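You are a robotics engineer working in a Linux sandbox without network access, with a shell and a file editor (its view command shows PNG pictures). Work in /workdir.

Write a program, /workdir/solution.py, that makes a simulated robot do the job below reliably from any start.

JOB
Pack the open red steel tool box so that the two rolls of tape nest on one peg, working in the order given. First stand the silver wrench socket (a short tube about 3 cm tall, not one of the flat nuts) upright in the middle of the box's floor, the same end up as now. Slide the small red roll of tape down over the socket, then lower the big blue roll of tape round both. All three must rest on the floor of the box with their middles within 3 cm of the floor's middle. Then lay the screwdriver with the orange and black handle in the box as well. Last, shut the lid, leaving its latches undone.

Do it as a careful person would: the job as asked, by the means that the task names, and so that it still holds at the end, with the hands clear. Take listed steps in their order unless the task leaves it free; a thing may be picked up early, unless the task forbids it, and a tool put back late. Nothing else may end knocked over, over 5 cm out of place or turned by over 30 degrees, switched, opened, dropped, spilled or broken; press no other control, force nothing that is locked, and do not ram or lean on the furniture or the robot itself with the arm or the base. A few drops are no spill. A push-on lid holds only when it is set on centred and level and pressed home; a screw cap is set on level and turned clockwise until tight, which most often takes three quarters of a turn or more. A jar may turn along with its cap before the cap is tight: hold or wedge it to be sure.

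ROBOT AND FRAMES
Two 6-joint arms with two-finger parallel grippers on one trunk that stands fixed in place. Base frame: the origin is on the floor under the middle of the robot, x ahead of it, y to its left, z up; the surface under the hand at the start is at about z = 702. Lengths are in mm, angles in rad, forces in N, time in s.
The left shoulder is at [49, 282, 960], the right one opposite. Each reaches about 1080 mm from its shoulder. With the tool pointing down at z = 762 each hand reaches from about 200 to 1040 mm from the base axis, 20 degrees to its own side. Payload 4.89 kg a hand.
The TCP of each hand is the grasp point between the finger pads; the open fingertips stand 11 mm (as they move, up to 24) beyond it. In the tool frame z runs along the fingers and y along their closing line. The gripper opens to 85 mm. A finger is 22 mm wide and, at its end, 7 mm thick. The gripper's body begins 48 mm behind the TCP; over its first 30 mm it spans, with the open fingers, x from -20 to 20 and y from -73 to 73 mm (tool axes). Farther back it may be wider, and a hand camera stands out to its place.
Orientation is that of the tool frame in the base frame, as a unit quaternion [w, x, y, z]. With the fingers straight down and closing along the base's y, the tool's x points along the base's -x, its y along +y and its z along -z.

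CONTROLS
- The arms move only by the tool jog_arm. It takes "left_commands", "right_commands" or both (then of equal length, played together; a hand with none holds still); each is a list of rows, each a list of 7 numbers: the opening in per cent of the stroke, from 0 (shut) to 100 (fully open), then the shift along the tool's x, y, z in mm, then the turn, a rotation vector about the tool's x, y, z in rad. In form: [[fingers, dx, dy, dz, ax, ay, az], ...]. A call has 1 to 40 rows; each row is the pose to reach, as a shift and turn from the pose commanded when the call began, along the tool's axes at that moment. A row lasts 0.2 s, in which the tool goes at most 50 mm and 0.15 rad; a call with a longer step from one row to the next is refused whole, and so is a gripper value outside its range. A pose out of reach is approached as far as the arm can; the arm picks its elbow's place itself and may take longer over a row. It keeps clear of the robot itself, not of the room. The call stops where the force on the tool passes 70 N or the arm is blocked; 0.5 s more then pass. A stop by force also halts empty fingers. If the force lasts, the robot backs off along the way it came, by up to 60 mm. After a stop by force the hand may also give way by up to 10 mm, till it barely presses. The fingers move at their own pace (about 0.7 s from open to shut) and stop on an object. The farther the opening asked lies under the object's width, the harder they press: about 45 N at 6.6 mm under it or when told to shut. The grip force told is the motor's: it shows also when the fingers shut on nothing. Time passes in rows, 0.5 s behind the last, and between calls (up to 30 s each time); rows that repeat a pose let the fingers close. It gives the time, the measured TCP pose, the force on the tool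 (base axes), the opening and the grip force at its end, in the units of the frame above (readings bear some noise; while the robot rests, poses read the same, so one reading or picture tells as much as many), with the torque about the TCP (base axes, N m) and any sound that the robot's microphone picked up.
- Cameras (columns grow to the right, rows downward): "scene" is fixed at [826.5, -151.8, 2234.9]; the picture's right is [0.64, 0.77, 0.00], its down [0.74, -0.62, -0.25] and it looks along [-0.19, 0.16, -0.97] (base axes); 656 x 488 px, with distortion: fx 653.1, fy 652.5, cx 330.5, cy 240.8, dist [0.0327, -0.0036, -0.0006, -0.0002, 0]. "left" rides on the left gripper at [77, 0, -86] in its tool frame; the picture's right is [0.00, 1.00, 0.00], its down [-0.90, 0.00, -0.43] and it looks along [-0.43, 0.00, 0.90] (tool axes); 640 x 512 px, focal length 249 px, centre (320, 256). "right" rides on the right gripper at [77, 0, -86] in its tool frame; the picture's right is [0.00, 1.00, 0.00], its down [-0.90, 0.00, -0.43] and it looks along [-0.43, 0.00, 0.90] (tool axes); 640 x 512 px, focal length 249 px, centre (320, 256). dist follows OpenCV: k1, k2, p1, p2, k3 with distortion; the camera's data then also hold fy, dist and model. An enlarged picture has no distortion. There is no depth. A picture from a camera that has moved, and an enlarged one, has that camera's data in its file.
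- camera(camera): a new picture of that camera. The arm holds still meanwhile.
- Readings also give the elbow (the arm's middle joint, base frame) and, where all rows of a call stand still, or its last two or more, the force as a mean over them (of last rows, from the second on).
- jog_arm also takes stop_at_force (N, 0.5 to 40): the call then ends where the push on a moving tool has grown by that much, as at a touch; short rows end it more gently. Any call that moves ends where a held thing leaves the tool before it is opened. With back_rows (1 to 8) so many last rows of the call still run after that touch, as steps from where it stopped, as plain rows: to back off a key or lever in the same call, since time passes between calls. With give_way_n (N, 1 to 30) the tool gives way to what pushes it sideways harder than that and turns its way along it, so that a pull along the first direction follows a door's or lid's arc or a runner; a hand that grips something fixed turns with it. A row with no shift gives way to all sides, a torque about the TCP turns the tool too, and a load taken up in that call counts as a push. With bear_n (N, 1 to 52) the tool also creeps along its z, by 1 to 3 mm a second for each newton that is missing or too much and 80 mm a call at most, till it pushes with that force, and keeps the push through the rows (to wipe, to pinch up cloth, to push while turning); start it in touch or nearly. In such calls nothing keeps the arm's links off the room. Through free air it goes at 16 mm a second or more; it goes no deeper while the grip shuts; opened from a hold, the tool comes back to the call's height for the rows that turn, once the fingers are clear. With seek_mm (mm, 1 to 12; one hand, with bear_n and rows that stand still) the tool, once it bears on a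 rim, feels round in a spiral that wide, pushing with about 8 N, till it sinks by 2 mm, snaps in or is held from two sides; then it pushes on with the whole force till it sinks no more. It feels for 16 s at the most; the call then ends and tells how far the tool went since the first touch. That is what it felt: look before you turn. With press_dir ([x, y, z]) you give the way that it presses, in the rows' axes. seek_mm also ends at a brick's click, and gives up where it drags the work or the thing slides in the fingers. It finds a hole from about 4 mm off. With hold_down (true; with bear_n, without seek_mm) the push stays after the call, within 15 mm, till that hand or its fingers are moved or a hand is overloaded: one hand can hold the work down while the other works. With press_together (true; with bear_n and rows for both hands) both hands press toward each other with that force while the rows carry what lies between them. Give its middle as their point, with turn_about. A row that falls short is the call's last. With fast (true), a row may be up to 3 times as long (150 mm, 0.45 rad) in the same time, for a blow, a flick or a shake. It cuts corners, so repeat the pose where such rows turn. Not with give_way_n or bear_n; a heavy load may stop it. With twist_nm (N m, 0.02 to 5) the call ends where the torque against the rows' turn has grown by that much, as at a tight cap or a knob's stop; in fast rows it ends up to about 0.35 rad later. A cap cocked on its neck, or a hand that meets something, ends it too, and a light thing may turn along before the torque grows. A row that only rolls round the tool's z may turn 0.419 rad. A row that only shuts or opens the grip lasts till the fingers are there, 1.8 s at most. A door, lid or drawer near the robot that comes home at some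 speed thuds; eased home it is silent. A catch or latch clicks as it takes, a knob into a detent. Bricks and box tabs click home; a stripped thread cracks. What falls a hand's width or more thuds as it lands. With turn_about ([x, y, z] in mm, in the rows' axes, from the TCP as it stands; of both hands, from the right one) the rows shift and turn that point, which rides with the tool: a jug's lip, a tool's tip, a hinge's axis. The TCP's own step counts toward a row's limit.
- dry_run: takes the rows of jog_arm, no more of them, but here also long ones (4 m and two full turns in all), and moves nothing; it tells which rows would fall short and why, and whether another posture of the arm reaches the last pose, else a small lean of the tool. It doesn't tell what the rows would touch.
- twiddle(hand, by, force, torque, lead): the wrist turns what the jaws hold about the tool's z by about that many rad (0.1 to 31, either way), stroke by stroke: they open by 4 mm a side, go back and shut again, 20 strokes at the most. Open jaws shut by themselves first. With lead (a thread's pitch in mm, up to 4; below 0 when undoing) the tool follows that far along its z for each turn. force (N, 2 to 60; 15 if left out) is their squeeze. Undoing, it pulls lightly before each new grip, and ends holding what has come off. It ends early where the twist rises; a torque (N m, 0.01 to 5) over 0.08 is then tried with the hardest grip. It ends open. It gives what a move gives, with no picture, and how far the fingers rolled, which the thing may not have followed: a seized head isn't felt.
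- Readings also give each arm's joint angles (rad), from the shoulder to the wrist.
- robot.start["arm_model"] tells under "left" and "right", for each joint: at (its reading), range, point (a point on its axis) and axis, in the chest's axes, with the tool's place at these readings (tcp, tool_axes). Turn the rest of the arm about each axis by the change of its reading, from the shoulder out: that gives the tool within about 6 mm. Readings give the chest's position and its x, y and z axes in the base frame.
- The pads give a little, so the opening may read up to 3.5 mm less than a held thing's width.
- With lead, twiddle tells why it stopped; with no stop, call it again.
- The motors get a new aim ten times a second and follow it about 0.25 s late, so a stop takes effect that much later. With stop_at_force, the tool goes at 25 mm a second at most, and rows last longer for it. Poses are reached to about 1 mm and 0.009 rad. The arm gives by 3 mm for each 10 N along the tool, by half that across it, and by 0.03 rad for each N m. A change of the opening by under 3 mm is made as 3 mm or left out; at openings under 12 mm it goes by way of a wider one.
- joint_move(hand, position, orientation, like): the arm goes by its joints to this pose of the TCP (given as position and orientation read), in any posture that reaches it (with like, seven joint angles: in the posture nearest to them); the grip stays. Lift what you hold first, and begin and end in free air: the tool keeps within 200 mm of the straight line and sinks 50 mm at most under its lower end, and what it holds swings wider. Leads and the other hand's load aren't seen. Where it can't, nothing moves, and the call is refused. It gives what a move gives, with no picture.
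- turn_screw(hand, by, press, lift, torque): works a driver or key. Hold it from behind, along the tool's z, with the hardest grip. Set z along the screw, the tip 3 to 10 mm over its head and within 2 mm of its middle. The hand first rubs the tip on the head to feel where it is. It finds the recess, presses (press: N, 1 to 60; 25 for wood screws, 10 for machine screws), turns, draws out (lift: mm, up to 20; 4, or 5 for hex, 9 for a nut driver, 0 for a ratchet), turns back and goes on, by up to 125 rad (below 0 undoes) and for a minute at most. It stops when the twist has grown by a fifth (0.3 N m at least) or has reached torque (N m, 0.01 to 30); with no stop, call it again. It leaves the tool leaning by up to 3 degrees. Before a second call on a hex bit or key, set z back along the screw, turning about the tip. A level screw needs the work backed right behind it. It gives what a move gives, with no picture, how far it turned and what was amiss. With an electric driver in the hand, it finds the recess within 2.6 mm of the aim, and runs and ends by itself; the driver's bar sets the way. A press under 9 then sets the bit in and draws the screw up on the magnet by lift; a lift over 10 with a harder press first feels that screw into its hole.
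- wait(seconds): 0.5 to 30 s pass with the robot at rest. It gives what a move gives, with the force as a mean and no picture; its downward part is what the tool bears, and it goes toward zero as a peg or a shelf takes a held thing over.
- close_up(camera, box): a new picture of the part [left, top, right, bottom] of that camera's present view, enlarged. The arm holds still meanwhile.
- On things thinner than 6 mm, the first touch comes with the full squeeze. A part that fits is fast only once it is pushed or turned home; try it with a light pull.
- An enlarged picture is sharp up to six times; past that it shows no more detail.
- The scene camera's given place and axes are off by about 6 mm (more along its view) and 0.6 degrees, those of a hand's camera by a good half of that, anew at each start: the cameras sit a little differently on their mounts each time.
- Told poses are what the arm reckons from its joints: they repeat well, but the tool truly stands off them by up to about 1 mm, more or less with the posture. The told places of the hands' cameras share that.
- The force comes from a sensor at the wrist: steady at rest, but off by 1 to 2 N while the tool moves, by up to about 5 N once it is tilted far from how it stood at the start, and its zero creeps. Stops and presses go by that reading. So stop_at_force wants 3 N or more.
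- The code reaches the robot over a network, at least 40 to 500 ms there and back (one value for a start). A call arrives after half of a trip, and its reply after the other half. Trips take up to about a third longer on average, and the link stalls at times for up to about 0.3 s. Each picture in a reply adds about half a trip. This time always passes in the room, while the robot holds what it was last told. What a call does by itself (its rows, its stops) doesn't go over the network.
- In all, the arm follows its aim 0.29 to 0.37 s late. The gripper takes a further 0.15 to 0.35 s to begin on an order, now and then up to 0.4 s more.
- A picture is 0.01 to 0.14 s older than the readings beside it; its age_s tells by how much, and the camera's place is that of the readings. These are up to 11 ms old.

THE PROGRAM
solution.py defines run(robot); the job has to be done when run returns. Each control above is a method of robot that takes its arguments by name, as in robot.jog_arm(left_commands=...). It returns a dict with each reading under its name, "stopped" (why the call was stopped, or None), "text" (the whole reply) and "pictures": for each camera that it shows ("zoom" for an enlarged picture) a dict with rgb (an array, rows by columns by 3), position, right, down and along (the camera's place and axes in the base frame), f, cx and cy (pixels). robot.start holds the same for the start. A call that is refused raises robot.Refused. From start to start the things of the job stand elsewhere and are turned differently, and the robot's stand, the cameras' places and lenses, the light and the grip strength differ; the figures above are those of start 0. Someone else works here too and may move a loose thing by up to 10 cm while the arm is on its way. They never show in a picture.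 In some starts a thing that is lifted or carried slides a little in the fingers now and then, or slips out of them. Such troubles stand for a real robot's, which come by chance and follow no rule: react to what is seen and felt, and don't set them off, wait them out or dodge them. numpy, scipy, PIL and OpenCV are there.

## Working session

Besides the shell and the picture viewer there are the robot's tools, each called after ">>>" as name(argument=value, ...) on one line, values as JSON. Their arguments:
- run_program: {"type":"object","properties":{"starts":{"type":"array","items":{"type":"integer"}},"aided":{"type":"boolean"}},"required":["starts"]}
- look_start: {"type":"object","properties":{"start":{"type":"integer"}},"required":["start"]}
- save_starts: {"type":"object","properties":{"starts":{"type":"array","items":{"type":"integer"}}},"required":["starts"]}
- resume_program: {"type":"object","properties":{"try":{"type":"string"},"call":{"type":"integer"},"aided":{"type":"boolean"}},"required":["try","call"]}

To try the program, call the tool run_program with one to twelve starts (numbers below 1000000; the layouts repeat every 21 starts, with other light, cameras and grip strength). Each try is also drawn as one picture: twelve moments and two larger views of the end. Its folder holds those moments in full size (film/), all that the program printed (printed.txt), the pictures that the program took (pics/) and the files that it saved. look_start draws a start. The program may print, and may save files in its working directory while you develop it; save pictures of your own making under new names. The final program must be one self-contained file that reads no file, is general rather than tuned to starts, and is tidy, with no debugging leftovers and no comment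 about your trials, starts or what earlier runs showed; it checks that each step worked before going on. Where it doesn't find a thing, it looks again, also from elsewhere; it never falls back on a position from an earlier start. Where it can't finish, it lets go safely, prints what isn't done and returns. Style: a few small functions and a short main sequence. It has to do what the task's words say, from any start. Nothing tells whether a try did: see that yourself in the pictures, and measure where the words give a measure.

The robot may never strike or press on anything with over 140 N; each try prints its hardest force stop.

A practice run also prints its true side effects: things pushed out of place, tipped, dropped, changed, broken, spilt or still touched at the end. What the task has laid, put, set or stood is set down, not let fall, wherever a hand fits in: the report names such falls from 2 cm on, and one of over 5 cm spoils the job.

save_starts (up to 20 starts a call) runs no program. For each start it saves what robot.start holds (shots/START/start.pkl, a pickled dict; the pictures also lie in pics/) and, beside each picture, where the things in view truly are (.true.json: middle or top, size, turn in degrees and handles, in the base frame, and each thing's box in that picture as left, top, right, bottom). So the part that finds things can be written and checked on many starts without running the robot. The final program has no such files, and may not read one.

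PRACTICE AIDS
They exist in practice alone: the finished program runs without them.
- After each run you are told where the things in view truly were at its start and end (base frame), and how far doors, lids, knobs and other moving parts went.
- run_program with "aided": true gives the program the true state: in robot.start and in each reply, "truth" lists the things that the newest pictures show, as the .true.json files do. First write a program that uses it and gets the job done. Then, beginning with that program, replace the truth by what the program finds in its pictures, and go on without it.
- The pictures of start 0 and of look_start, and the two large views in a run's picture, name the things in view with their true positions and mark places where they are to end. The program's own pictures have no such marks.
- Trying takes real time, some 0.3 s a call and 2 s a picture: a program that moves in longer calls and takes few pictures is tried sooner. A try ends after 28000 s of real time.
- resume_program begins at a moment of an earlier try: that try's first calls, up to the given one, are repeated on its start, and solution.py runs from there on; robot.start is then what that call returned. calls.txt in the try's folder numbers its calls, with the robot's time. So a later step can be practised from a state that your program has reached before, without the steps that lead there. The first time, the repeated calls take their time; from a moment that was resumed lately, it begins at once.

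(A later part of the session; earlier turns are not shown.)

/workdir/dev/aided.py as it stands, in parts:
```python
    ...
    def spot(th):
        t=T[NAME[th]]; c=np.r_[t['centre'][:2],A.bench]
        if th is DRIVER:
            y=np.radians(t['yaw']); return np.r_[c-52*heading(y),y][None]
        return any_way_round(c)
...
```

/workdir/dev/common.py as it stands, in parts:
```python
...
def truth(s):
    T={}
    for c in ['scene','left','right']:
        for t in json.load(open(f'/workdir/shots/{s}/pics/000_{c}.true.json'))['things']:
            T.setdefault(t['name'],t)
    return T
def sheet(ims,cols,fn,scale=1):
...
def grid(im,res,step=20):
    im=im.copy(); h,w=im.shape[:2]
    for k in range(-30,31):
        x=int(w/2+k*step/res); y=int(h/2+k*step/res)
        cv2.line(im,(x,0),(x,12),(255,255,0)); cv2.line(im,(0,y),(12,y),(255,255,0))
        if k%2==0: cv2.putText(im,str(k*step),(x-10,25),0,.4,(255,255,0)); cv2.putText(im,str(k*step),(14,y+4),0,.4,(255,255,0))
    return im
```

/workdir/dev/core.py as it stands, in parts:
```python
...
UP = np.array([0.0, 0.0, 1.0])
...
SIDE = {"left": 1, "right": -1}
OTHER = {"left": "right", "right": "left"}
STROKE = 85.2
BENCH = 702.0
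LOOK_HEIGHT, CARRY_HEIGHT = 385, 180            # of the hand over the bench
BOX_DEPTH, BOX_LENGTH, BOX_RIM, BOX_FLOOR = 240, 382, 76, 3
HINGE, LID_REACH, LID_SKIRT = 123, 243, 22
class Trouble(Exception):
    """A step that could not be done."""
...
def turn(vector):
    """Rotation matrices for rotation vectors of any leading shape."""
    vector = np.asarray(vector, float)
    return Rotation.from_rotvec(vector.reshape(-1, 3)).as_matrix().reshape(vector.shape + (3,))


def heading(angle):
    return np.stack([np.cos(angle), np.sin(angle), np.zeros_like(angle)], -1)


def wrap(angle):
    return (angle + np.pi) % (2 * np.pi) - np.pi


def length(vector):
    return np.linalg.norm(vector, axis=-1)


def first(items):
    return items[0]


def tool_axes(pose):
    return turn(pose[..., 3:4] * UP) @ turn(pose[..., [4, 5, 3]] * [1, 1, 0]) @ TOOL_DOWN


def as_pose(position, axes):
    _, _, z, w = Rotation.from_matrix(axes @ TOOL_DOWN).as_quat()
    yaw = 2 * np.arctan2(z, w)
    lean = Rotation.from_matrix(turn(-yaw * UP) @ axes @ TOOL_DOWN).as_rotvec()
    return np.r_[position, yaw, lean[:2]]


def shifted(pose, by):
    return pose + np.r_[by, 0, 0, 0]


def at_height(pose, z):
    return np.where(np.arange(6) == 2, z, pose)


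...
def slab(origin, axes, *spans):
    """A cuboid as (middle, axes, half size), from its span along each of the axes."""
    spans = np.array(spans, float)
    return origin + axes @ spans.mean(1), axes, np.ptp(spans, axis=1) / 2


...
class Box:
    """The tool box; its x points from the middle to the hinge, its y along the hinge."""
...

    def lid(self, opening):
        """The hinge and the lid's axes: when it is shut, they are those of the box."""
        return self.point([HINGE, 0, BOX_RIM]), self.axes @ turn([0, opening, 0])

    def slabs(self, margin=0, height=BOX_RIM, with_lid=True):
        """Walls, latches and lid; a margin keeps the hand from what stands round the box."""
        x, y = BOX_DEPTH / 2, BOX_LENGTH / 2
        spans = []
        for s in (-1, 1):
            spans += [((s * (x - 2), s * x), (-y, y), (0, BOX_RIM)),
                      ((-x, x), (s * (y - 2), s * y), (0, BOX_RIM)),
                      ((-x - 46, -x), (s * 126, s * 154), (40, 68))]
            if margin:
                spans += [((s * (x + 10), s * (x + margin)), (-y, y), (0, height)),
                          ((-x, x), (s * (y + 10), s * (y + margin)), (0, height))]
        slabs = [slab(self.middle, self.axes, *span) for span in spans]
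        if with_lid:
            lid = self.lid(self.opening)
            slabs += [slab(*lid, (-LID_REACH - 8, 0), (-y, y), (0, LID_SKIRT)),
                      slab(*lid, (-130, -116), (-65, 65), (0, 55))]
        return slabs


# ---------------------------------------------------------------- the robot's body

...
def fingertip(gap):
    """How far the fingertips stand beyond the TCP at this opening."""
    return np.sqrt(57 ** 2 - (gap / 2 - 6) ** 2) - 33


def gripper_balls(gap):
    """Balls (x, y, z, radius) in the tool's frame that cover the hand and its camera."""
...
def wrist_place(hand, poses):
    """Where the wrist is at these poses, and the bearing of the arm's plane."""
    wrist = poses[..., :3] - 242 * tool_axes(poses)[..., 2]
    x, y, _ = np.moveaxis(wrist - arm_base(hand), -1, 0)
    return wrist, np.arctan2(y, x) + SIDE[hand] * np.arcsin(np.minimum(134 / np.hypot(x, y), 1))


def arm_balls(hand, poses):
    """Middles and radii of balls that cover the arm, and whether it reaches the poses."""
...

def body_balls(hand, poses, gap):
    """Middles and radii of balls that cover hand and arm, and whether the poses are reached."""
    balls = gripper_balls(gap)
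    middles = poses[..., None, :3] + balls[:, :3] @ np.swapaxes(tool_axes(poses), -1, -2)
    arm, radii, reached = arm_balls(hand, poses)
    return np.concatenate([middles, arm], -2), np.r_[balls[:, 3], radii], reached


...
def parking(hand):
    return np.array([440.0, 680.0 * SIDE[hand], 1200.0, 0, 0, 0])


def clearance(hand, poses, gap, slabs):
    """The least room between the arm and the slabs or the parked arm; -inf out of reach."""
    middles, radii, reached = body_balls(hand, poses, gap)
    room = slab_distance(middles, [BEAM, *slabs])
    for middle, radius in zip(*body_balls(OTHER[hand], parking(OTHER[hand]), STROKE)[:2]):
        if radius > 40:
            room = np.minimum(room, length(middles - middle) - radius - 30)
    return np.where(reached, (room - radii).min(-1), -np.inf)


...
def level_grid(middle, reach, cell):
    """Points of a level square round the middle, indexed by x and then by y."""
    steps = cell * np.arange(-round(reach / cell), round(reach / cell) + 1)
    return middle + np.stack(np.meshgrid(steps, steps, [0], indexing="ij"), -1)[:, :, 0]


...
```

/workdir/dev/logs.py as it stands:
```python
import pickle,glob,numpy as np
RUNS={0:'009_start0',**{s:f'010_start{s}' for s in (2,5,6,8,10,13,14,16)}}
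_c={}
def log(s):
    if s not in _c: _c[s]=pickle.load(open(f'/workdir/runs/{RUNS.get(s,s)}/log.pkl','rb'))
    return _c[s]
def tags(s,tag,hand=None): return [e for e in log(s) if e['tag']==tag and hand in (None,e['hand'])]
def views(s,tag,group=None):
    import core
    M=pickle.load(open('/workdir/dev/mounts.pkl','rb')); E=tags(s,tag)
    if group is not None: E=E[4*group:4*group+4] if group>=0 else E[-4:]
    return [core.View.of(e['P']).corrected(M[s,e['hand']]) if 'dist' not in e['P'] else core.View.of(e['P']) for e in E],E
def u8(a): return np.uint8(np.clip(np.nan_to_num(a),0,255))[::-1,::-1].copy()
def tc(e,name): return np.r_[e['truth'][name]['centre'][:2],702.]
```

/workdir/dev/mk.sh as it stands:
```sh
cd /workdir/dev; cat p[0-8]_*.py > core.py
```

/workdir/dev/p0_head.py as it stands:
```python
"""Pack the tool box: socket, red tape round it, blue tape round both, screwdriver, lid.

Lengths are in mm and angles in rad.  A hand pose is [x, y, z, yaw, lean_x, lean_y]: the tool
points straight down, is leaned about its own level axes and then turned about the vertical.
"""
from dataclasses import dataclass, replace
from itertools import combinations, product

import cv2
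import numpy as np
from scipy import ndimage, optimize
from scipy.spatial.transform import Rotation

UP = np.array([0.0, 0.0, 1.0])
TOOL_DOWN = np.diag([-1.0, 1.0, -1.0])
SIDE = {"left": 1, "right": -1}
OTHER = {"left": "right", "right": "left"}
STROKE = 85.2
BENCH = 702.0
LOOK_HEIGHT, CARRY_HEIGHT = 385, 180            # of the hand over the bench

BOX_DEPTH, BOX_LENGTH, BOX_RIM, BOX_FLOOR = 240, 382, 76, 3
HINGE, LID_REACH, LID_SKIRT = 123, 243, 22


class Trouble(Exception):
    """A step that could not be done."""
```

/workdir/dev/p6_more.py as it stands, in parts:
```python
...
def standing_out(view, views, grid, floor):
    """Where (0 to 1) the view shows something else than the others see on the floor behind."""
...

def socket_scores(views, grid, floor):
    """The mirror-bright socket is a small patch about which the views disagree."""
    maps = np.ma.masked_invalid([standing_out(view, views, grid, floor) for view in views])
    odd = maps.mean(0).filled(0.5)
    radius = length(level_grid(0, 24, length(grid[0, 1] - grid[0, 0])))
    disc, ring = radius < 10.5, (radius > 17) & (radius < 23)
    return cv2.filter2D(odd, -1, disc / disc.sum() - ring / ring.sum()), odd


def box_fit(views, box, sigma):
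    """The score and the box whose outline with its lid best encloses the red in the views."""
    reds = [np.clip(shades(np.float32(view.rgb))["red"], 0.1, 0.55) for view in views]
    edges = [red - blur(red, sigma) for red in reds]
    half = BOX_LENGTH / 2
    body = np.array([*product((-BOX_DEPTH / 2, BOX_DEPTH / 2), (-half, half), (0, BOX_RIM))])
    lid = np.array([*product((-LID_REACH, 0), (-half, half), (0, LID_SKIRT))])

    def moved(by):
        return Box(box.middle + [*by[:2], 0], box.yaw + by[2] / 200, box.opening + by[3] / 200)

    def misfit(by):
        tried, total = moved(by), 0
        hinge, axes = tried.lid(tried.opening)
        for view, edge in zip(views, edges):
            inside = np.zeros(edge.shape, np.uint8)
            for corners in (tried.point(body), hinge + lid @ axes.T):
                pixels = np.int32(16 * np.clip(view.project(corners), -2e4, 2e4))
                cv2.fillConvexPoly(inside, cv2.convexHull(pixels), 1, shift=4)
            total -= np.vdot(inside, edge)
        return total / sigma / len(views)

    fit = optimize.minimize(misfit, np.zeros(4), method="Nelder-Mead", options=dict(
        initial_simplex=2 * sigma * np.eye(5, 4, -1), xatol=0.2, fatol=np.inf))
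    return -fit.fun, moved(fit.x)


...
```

View /workdir/dev/a.png

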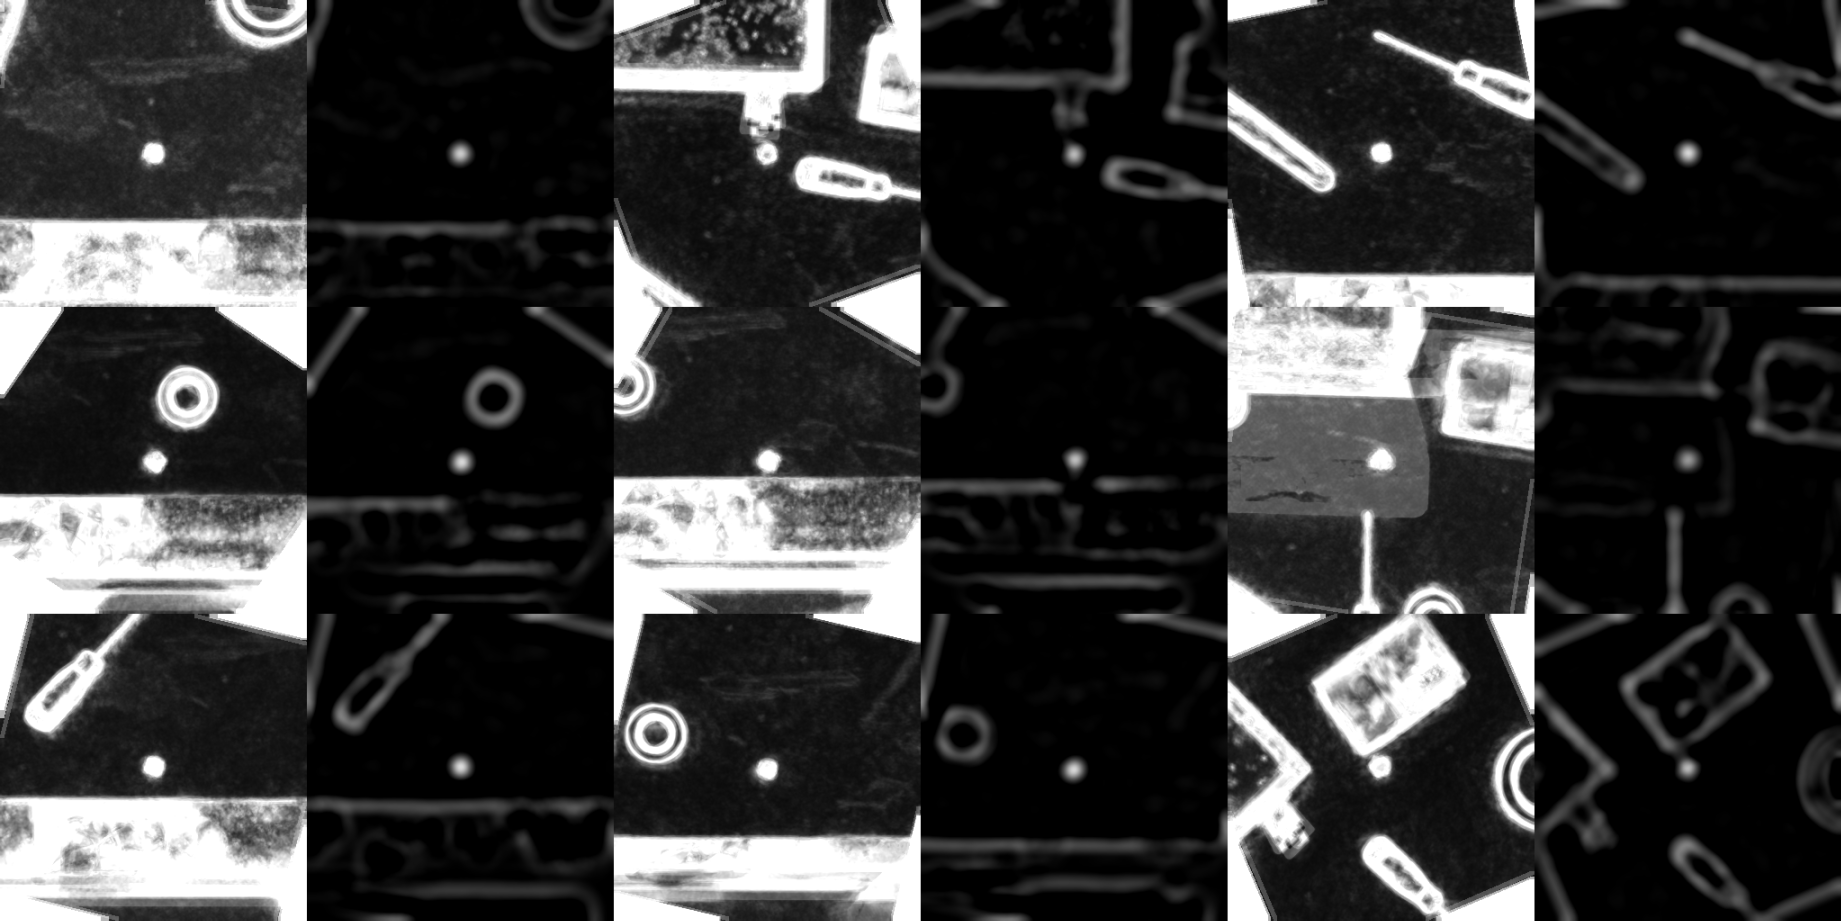

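```bash
cd /workdir/dev; python - <<'E'
s=open('p6_more.py').read()
a=s.index('def socket_scores'); b=s.index('def box_fit')
s=s[:a]+'''def socket_scores(views, grid, floor):
    """The mirror-bright socket is a small patch about which the views disagree."""
    maps = np.ma.masked_invalid([standing_out(view, views, grid, floor) for view in views])
    odd = maps.mean(0).filled(0.5)
    x, y, _ = np.moveaxis(level_grid(0, 24, length(grid[0, 1] - grid[0, 0])), -1, 0)
    radius, sector = np.hypot(x, y), np.floor(np.arctan2(y, x) * 4 / np.pi) % 8
    disc, ring = radius < 10.5, (radius > 17) & (radius < 23)
    steps = [cv2.filter2D(odd, -1, disc / disc.sum() - part / part.sum())
             for part in (ring & (sector == k) for k in range(8))]
    return np.exp(np.log(np.maximum(steps, 0.05)).mean(0)), odd


'''+s[b:]
open('p6_more.py','w').write(s)
E
sh mk.sh; python t_sock.py
cat > t_sock2.py <<'E'
import time,sys,warnings; warnings.simplefilter('ignore')
from logs import *; from core import *; from common import sheet
np.set_printoptions(precision=1,suppress=True,linewidth=200)
ims=[]
for s in RUNS:
  o=[s]; V,E=views(s,'calib'); c=tc(tags(s,'look socket')[0],'socket')
  for W in (V[:5],V[5:],V):
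    t0=time.time(); G=level_grid(np.array([600,-50,716.]),560,2); S,odd=socket_scores(W,G,702)
    d=length((G-c)[...,:2]); S2=S*(d>25); at=np.unravel_index(S2.argmax(),S.shape)
    o+=[f'| {S[d<8].max():.2f} 2nd {S2.max():.2f}',G[at][:2],round(time.time()-t0,1)]
    if s in(2,10): ims+=[u8(odd*255)]
  print(*o)
sheet(ims,3,'a.png')
E
python t_sock2.py
```

```text
0 loo 0.79 [0. 0.] 2nd 0.30 loo 0.79 [0. 0.] 2nd 0.30 che 0.68 [0. 0.] 2nd 0.24
2 loo 0.71 [-1.  0.] 2nd 0.36 loo 0.71 [-1.  0.] 2nd 0.36 che 0.82 [0. 1.] 2nd 0.31
5 loo 0.84 [1. 0.] 2nd 0.40 loo 0.84 [1. 0.] 2nd 0.40 che 0.82 [ 1. -1.] 2nd 0.35
6 loo 0.85 [-2. -2.] 2nd 0.36 loo 0.85 [-2. -2.] 2nd 0.36 che 0.82 [-1. -1.] 2nd 0.59
8 loo 0.73 [ 1. -1.] 2nd 0.38 loo 0.73 [ 1. -1.] 2nd 0.38 che 0.76 [ 1. -1.] 2nd 0.44
10 loo 0.59 [0. 0.] 2nd 0.57 loo 0.59 [0. 0.] 2nd 0.57 che 0.74 [1. 0.] 2nd 0.15
13 loo 0.86 [ 1. -1.] 2nd 0.39 loo 0.86 [ 1. -1.] 2nd 0.39 che 0.81 [1. 0.] 2nd 0.51
14 loo 0.84 [-1. -1.] 2nd 0.39 loo 0.84 [-3.  0.] 2nd 0.42 che 0.81 [-1. -1.] 2nd 0.36
16 loo 0.85 [0. 1.] 2nd 0.44 loo 0.69 [-2.  0.] 2nd 0.40 che 0.05 [-90. -90.] 2nd 0.05
0 | 0.05 2nd 0.41 [324.  96.] 1.0 | 0.54 2nd 0.61 [1132. -190.] 1.0 | 0.60 2nd 0.51 [1132. -190.] 3.1
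2 | 0.71 2nd 0.41 [ 968. -374.] 0.9 | 0.63 2nd 0.52 [1130. -242.] 0.9 | 0.64 2nd 0.45 [ 488. -172.] 3.1
5 | 0.59 2nd 0.47 [524. -74.] 0.9 | 0.62 2nd 0.48 [1052. -192.] 0.9 | 0.65 2nd 0.43 [1098. -308.] 3.1
6 | 0.05 2nd 0.34 [ 978. -336.] 0.9 | 0.16 2nd 0.49 [1160. -262.] 0.9 | 0.18 2nd 0.41 [1126. -288.] 3.2
8 | 0.05 2nd 0.48 [426.  38.] 1.0 | 0.07 2nd 0.55 [1126. -242.] 0.9 | 0.13 2nd 0.46 [1128. -240.] 3.3
10 | 0.51 2nd 0.49 [432.  80.] 1.0 | 0.58 2nd 0.63 [1078. -192.] 1.0 | 0.52 2nd 0.50 [954. -92.] 3.2
13 | 0.05 2nd 0.40 [ 972. -428.] 1.0 | 0.52 2nd 0.53 [1128. -292.] 0.9 | 0.54 2nd 0.47 [1130. -290.] 3.3
14 | 0.05 2nd 0.51 [ 998. -262.] 1.0 | 0.05 2nd 0.58 [1160. -120.] 0.9 | 0.16 2nd 0.43 [ 954. -142.] 3.2
16 | 0.72 2nd 0.42 [542. -78.] 0.9 | 0.62 2nd 0.47 [ 502. -126.] 0.9 | 0.65 2nd 0.40 [  40. -106.] 3.2
```

View /workdir/dev/a.png

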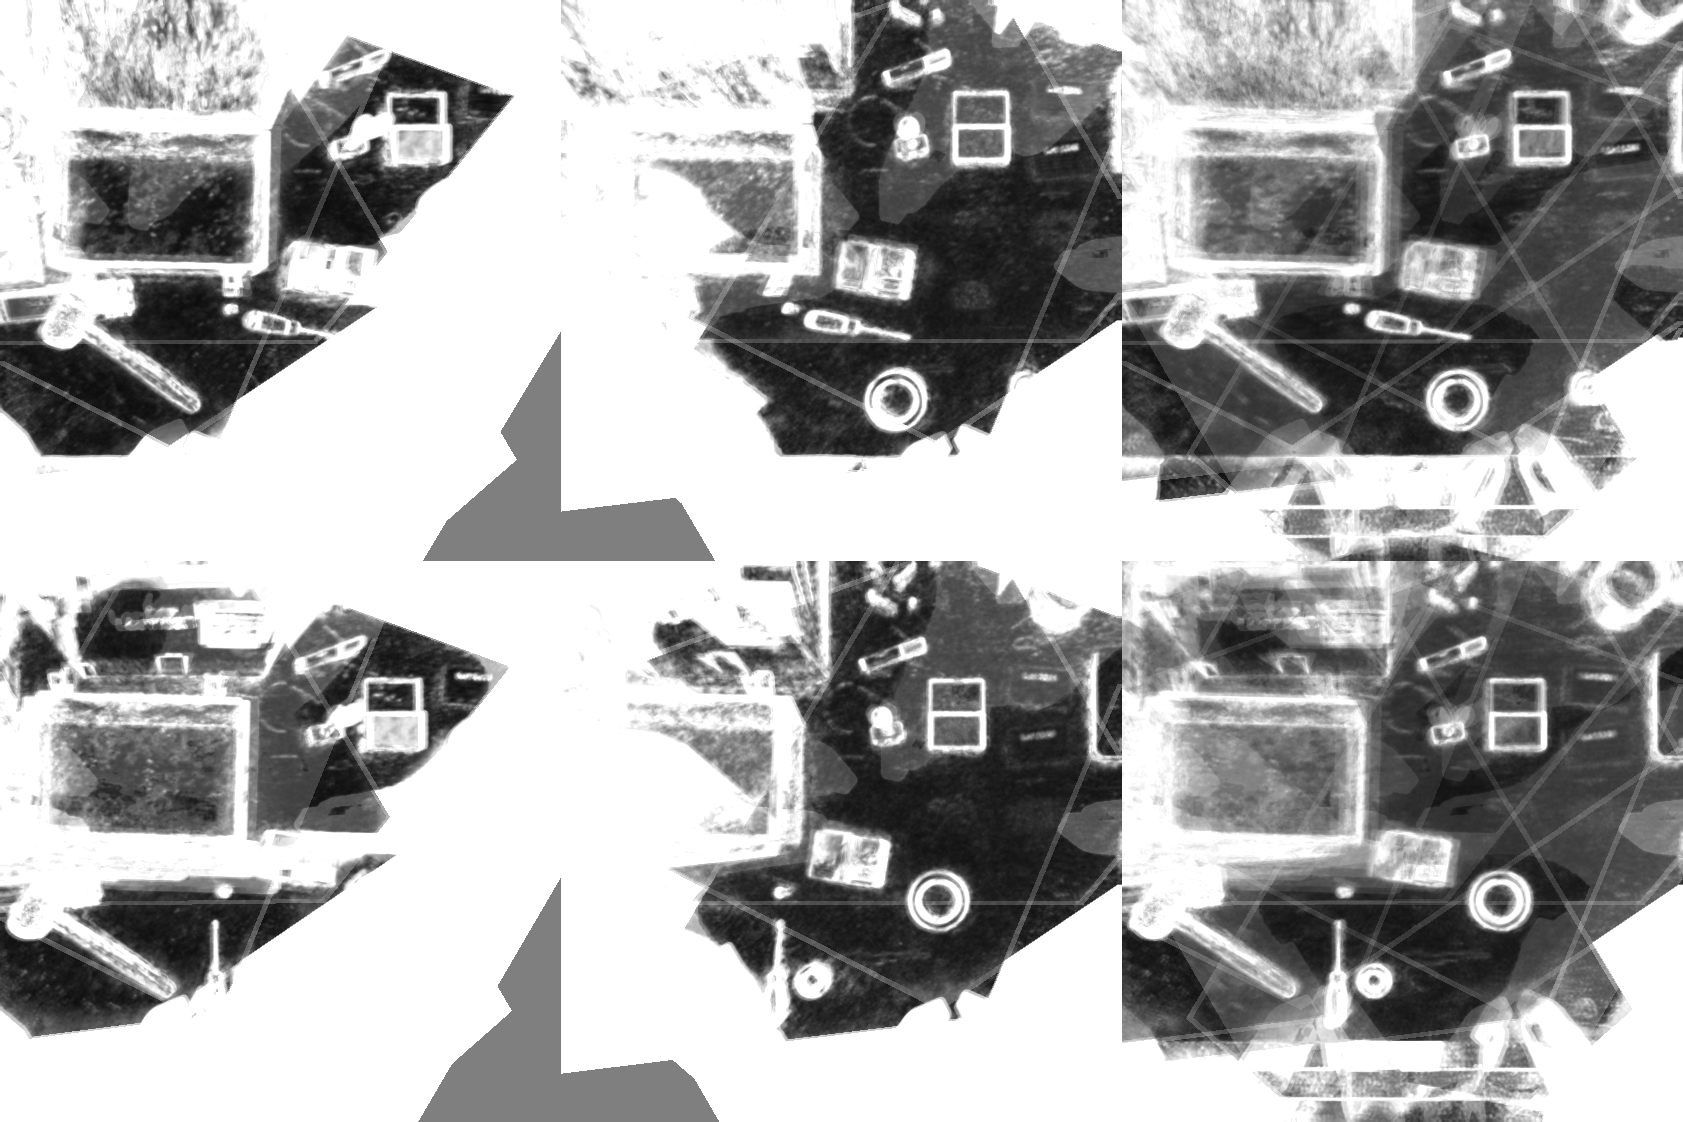

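```bash
cd /workdir/dev; mkdir -p old; cp p?_*.py core.py old/; rm p5_find.py p6_more.py p3_cell.py; git -C /workdir status >/dev/null 2>&1; python - <<'E'
s=open('p1_geom.py').read()
s=s.replace('''def body_balls(hand, poses, gap):
    """Middles and radii of balls that cover hand and arm, and whether the poses are reached."""
    balls = gripper_balls(gap)
    middles = poses[..., None, :3] + balls[:, :3] @ np.swapaxes(tool_axes(poses), -1, -2)
    arm, radii, reached = arm_balls(hand, poses)
    return np.concatenate([middles, arm], -2), np.r_[balls[:, 3], radii], reached
''','''def carried(poses, balls):
    """Where balls that ride on the tool are at these poses."""
    return poses[..., None, :3] + balls[:, :3] @ np.swapaxes(tool_axes(poses), -1, -2)


def body_balls(hand, poses, balls):
    """Middles and radii of the tool's balls and the arm's, and whether the poses are reached."""
    arm, radii, reached = arm_balls(hand, poses)
    return np.concatenate([carried(poses, balls), arm], -2), np.r_[balls[:, 3], radii], reached
''')
s=s.replace('''def clearance(hand, poses, gap, slabs):''','''def clearance(hand, poses, balls, slabs):''').replace('body_balls(hand, poses, gap)','body_balls(hand, poses, balls)')
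s=s.replace('''    for middle, radius in zip(*body_balls(OTHER[hand], parking(OTHER[hand]), STROKE)[:2]):''','''    parked = body_balls(OTHER[hand], parking(OTHER[hand]), gripper_balls(STROKE))
    for middle, radius in zip(*parked[:2]):''')
s=s.replace('''    def lid(self, opening):''','''    def local(self, points):
        return (points[..., :3] - self.middle) @ self.axes

    def floor(self, point):
        """The height of what a thing there stands on: the box's floor or the bench."""
        x, y, _ = abs(self.local(point))
        return BENCH + BOX_FLOOR * (x < BOX_DEPTH / 2 and y < BOX_LENGTH / 2)

    def lid(self, opening):''')
s=s.replace('def first(items)','def apart(one, other):\n    """The level distance between places."""\n    return length(one[..., :2] - other[..., :2])\n\n\ndef first(items)')
open('p1_geom.py','w').write(s)
E
cat > p2_plan.py <<'E'
# ---------------------------------------------------------------- the things and how to hold them

@dataclass(frozen=True)
class Thing:
    """A thing stands at a spot [x, y, z of its foot, yaw] and is gripped across its y."""
    name: str
    radius: float
    height: float
    width: float            # between the pads
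    opening: float          # of the fingers on their way in
    grip_height: float      # of the gripped point
    grip_depth: float       # from that point to the fingertips
    seen_at: float          # the height at which its looks are matched
    extent: float           # the radius of what is matched
    grip_offset: float = 0  # of the gripped point from the middle
    core: tuple = ()        # inner and outer radius of a roll's card core

    def balls(self, spots):
        """Middles and radii of balls that cover the thing at these spots."""
        along = np.linspace(-34, 152, 11) if self is DRIVER else np.zeros(1)
        middles = spots[..., None, :3] + along[:, None] * heading(spots[..., 3:])
        return middles + self.height / 2 * UP, np.where(along < 40, self.radius, 5)


SOCKET = Thing("socket", 11.5, 28, 22, 46, 17, 10, 14, 24)
RED_TAPE = Thing("red tape", 31, 19, 62, 82, 11, 7, 19, 26, core=(17.2, 20.4))
BLUE_TAPE = Thing("blue tape", 56, 25, 18, 40, 19, 6, 25, 46, grip_offset=47, core=(38, 41))
DRIVER = Thing("screwdriver", 17, 31, 32, 52, 16, 12, 22, 60)
THINGS = SOCKET, RED_TAPE, BLUE_TAPE, DRIVER


@dataclass
class Move:
    """One hand takes a thing from a spot to a target, by these two poses."""
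    thing: Thing
    hand: str
    spot: np.ndarray
    target: np.ndarray
    grip: np.ndarray
    release: np.ndarray


def grip_poses(thing, spots, lean, flip):
    """The hand's poses that hold the thing at these spots."""
    yaw = spots[..., 3:]
    poses = np.concatenate([spots[..., :3], yaw + flip, 0 * yaw, 0 * yaw + lean], -1)
    corner = abs(np.sin(lean)) * (4 if thing.grip_offset else 11)
    poses[..., :3] += thing.grip_offset * heading(yaw[..., 0] + np.pi / 2)
    poses[..., :3] += (thing.grip_height + corner) * UP
    poses[..., :3] -= (fingertip(thing.width) - thing.grip_depth) * tool_axes(poses)[..., 2]
    return poses


def any_way_round(position, count=24):
    yaws = np.linspace(-np.pi, np.pi, count, endpoint=False)
    return np.column_stack([np.tile(position[:3], (count, 1)), yaws])


def driver_targets(box, ring):
    """The spots on the box's floor where the screwdriver lies farthest from walls and rolls."""
    spots = np.array([[*box.point([x, side * y, BOX_FLOOR]), box.yaw + yaw] for x, y, side, yaw
                      in product(range(-70, 71, 10), (100, 110, 120), (-1, 1), np.arange(36) / 5.73)])
    middles, radii = DRIVER.balls(spots)
    to_wall = ([BOX_DEPTH / 2, BOX_LENGTH / 2] - abs(box.local(middles)[..., :2])).min(-1) - 2
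    room = (np.minimum(to_wall, apart(middles, ring) - BLUE_TAPE.radius) - radii).min(-1)
    return spots[np.argsort(-room)[:40]]


def merit(hand, poses, balls, slabs, clutter=None):
    """How good it is to come straight down to the poses; -inf where the arm cannot.

    Room counts most while it is scarce, and a wrist near its middle is a little better.
    """
    shaft = np.linspace(poses, at_height(poses, BENCH + CARRY_HEIGHT), 3)
    room = clearance(hand, shaft, balls, slabs).min(0)
    room = np.where(room > -4, room, -np.inf)
    if clutter:
        room = np.minimum(room, clutter.room(poses, balls))
    roll = abs(wrap(poses[..., 3] - wrist_place(hand, poses)[1]))
    return np.minimum(room, 10) + 0.15 * np.minimum(room, 30) - 0.4 * roll


def plan_move(thing, spot, targets, box, clutter):
    """The best way to take the thing to one of the targets, or None."""
    spots = spot[None] if thing is DRIVER else any_way_round(spot)
    balls, best, move = gripper_balls(thing.opening), -np.inf, None
    for lean, hand, flip in product(sorted(np.linspace(-0.6, 0.6, 13), key=abs), SIDE, (0, np.pi)):
        cost = abs(lean) * (40 if thing is BLUE_TAPE else 15)
        if best > 29 - cost:
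            break
        grips, releases = (grip_poses(thing, these, lean, flip) for these in (spots, targets))
        take = merit(hand, grips, balls, box.slabs(), clutter)
        give = merit(hand, releases, balls, box.slabs(hemmed_in=True))
        i, j = take.argmax(), give.argmax()
        if take[i] + give[j] - cost > best:
            best = take[i] + give[j] - cost
            move = Move(thing, hand, spots[i], targets[j], grips[i], releases[j])
    return move


def lid_path(box, edge, slant, lead, flip):
    """Hand poses that come from above, straddle the lid's edge and all but shut it.

    The fingers come at the point edge from the side slant (0 is the front), and at first
    leaned by lead toward the lid's outside.
    """
    inward, poses = heading(slant), []
    last = np.arcsin(19 / -edge[0])
    for share in np.linspace(0, 1, 25):
        hinge, axes = box.lid(box.opening + share * (last - box.opening))
        lean = lead + share * (0.7 - lead)
        along = inward * np.cos(lean) - UP * np.sin(lean)
        across = inward * np.sin(lean) + UP * np.cos(lean)
        point = edge + (21 - 3.5 * share) * inward + (11 + 13.5 * share) * UP
        tool = np.column_stack([np.cross(across, along), across, along]) @ turn(flip * UP)
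        poses.append(as_pose(hinge + axes @ point, axes @ tool))
    before = shifted(poses[0], -65 * tool_axes(poses[0])[:, 2])
    return np.array([at_height(before, max(before[2], BENCH + LOOK_HEIGHT)), before, *poses])


def plan_lid(box):
    """The hand, its poses and the way out from under the edge that shut the lid best."""
    holds = [((-LID_REACH, y, 0), 0.0, 0) for y in (-50, 50)]
    holds += [((-205, -side * BOX_LENGTH / 2, 0), side * slant, 8)
              for side, slant in product((-1, 1), (1.0, np.pi / 2))]
    balls, plans = gripper_balls(LID_GAP), []
    for hand, (edge, slant, cost), lead, flip in product(SIDE, holds, (0, -0.2, -0.4), (0, np.pi)):
        poses = lid_path(box, np.array(edge), slant, lead, flip)
        room = min(clearance(hand, poses, balls, []).min(),
                   clearance(hand, poses[:2], balls, box.slabs()).min() + 10)
        if room > 5:
            score = min(room, 20) - cost - 10 * abs(lead)
            plans.append((score, hand, poses, -box.axes @ heading(slant)))
    if not plans:
        raise Trouble("no hand reaches the lid")
    return max(plans, key=first)[1:]


E
python - <<'E'
s=open('p1_geom.py').read()
a=s.index('    def slabs(self'); b=s.index('# ---------------------------------------------------------------- the robot')
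s=s[:a]+'''    def slabs(self, hemmed_in=False):
        """Walls, latches and lid; hemmed in, also whatever may stand close round the box."""
        x, y = BOX_DEPTH / 2, BOX_LENGTH / 2
        spans = []
        for s in (-1, 1):
            spans += [((s * (x - 2), s * x), (-y, y), (0, BOX_RIM)),
                      ((-x, x), (s * (y - 2), s * y), (0, BOX_RIM)),
                      ((-x - 46, -x), (s * 126, s * 154), (40, 68))]
            if hemmed_in:
                spans += [((s * (x + 10), s * (x + 150)), (-y, y), (0, 135)),
                          ((-x, x), (s * (y + 10), s * (y + 150)), (0, 135))]
        lid = self.lid(self.opening)
        return [*(slab(self.middle, self.axes, *span) for span in spans),
                slab(*lid, (-LID_REACH - 8, 0), (-y, y), (0, LID_SKIRT)),
                slab(*lid, (-130, -116), (-65, 65), (0, 55))]


'''+s[b:]
open('p1_geom.py','w').write(s)
s=open('p0_head.py').read().replace('STROKE = 85.2','STROKE, LID_GAP = 85.2, 60'); open('p0_head.py','w').write(s)
E
sh mk.sh
cat > t_plan.py <<'E'
import time,sys
from core import *; import common
np.set_printoptions(precision=1,suppress=True,linewidth=200)
NAME={SOCKET:'socket',RED_TAPE:'insulating tape',BLUE_TAPE:'masking tape',DRIVER:'cross screwdriver'}
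def tbox(T):
    c=np.r_[T['red tool box']['top'][:2],702.]; a=T['tool box lid']['axis']
    return Box(c,np.arctan2(-a[0],a[1]),np.radians(100))
rng=np.random.default_rng(0)
if __name__=='__main__':
  for s in range(21):
    T=common.truth(s)
    for k,v in (common.truth(s+21) if s<19 else {}).items(): T.setdefault(k,v)
    b=tbox(T); o=[s,b.middle[:2]]; mid=b.point([0,0,3]); t0=time.time()
    for th in THINGS:
        if NAME[th] not in T: o.append('?'); continue
        t=T[NAME[th]]; y=np.radians(t['yaw']); sp=np.r_[t['centre'][:2],702,y]; sp[:3]-=52*heading(y)*(th is DRIVER)
        tg=driver_targets(b,mid) if th is DRIVER else any_way_round(mid); r=''
        for d in ([0,0],[0,-90],[-60,-60],[-70,0],[60,-60]):
            m=plan_move(th,sp+[*d,0,0],tg,b,None); r+='--- ' if m is None else f'{m.hand[0]}{np.degrees(m.grip[5]):.0f} '
        o.append('| '+r)
    h,P,out=plan_lid(b); print(*o,'| lid',h,b.local(P[-1]).round(0),round(time.time()-t0))
E
python t_plan.py
```

```text
0 [739. 239.] | l0 l0 l0 l0 l0  | l0 l-11 l6 l-6 r-11  | l0 l0 l0 l0 l0  | l0 l0 l0 l0 l0  | lid left [-100.  -50.  118.] 2
1 [789. 189.] | l0 l0 l0 l0 l0  | l0 l-11 l17 l-11 r-11  | r6 r6 r6 r6 r6  | l0 l0 l0 l0 l0  | lid right [ -69. -176.  119.] 3
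2 [739. 189.] | l0 l0 l0 l0 r-6  | l-6 r6 r23 l17 r-6  | l0 l0 l0 l0 l0  | r0 r0 r0 r0 r0  | lid left [-100.  -50.  118.] 3
3 [789. 190.] | l0 l0 l0 l0 l0  | l-6 r-11 r-11 l0 r-11  | l0 l0 l0 l0 l0  | l0 l0 l0 l0 l0  | lid right [ -69. -176.  119.] 2
4 [739. 189.] | l0 l0 l0 l0 l0  | l0 l0 l0 l0 l0  | l0 l0 l23 l-23 l0  | l0 l0 --- --- l0  | lid left [-100.  -50.  118.] 3
5 [789. 139.] | l0 l0 l0 l0 l0  | l0 l0 r23 l0 l0  | r0 r0 r0 r0 r0  | l0 l0 l0 l0 l0  | lid right [ -69. -176.  119.] 2
6 [739. 139.] | r23 r29 --- r34 l-6  | l0 l11 r29 r29 r0  | r0 r0 r0 l0 r0  | r0 r0 r0 r0 r0  | lid left [-100.   50.  118.] 5
7 [739. 139.] | r0 r0 l0 l0 r0  | r11 r11 r23 l23 r0  | r0 r0 r0 r0 r0  | r0 r0 r0 r0 r0  | lid left [-100.   50.  118.] 3
8 [739. 189.] | r23 r34 --- r34 l-6  | l0 l0 l0 l0 l0  | r0 r0 r0 l0 r0  | r0 l0 l-6 r-6 l0  | lid left [-100.  -50.  118.] 5
9 [789. 189.] | l0 l0 l0 l0 l0  | l0 l0 l0 l0 l0  | l0 l0 l6 l0 l0  | l0 l0 l0 l0 l0  | lid right [ -69. -176.  119.] 2
10 [724. 228.] | r-29 r-17 r-17 r-17 r-23  | r-17 r-17 r17 r17 r-17  | r0 r0 r0 r0 r0  | r0 r0 r-6 r-6 r0  | lid left [ -69. -176.  119.] 5
11 [739. 189.] | l0 l0 l0 l0 l0  | l0 l0 l-6 l0 l0  | l0 l0 r34 r29 l0  | l0 l0 --- --- l0  | lid left [-100.  -50.  118.] 4
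12 [739. 189.] | l0 r23 r34 r23 l0  | l0 l0 l0 l0 l0  | l0 l0 l0 l0 l0  | r0 r0 r0 r0 r0  | lid left [-100.  -50.  118.] 4
13 [739. 139.] | r0 l-6 l-11 l6 r0  | r11 r6 r23 l23 r0  | r0 r0 r0 r0 r0  | r0 r0 r0 r0 r0  | lid left [-100.   50.  118.] 4
14 [689. 189.] | r23 r34 --- --- r17  | l0 r0 l0 l0 r0  | r0 r0 r0 r0 r0  | r0 l0 l0 r0 l0  | lid left [-100.   50.  118.] 5
15 [739. 240.] | l0 l0 l0 l0 l0  | l0 l0 l0 l0 l0  | l0 l0 l0 l0 l0  | l0 l0 l0 l0 l0  | lid left [-100.  -50.  118.] 2
16 [671. 303.] | l0 l0 l0 l0 l0  | r11 r11 r11 r11 r11  | l0 l-6 l0 l0 r6  | l0 l0 l0 l0 l0  | lid left [-100.  -50.  118.] 3
17 [739. 190.] | l0 l0 r23 l0 l0  | l0 l0 l0 l0 l0  | l0 l0 l0 l0 l0  | l0 l0 l34 --- l0  | lid left [-100.  -50.  118.] 3
18 [789. 140.] | l0 l0 l0 l0 l0  | l0 r-6 r17 l17 r-6  | l0 l0 l0 l0 l0  | l0 r0 l0 l0 r0  | lid right [ -69. -176.  119.] 3
19 [739. 189.] | l0 l0 l0 l0 l0  | l0 l0 l-6 l0 l0  | r0 r0 r0 r0 r0  | r0 r0 --- --- r0  | lid left [-100.  -50.  118.] 3
20 [689. 239.] | l0 l0 l0 l0 l0  | l0 l0 l11 l0 l0  | l0 l0 l-11 l0 l0  | r0 r0 r-6 r-6 r0  | lid left [-100.  -50.  118.] 3
```

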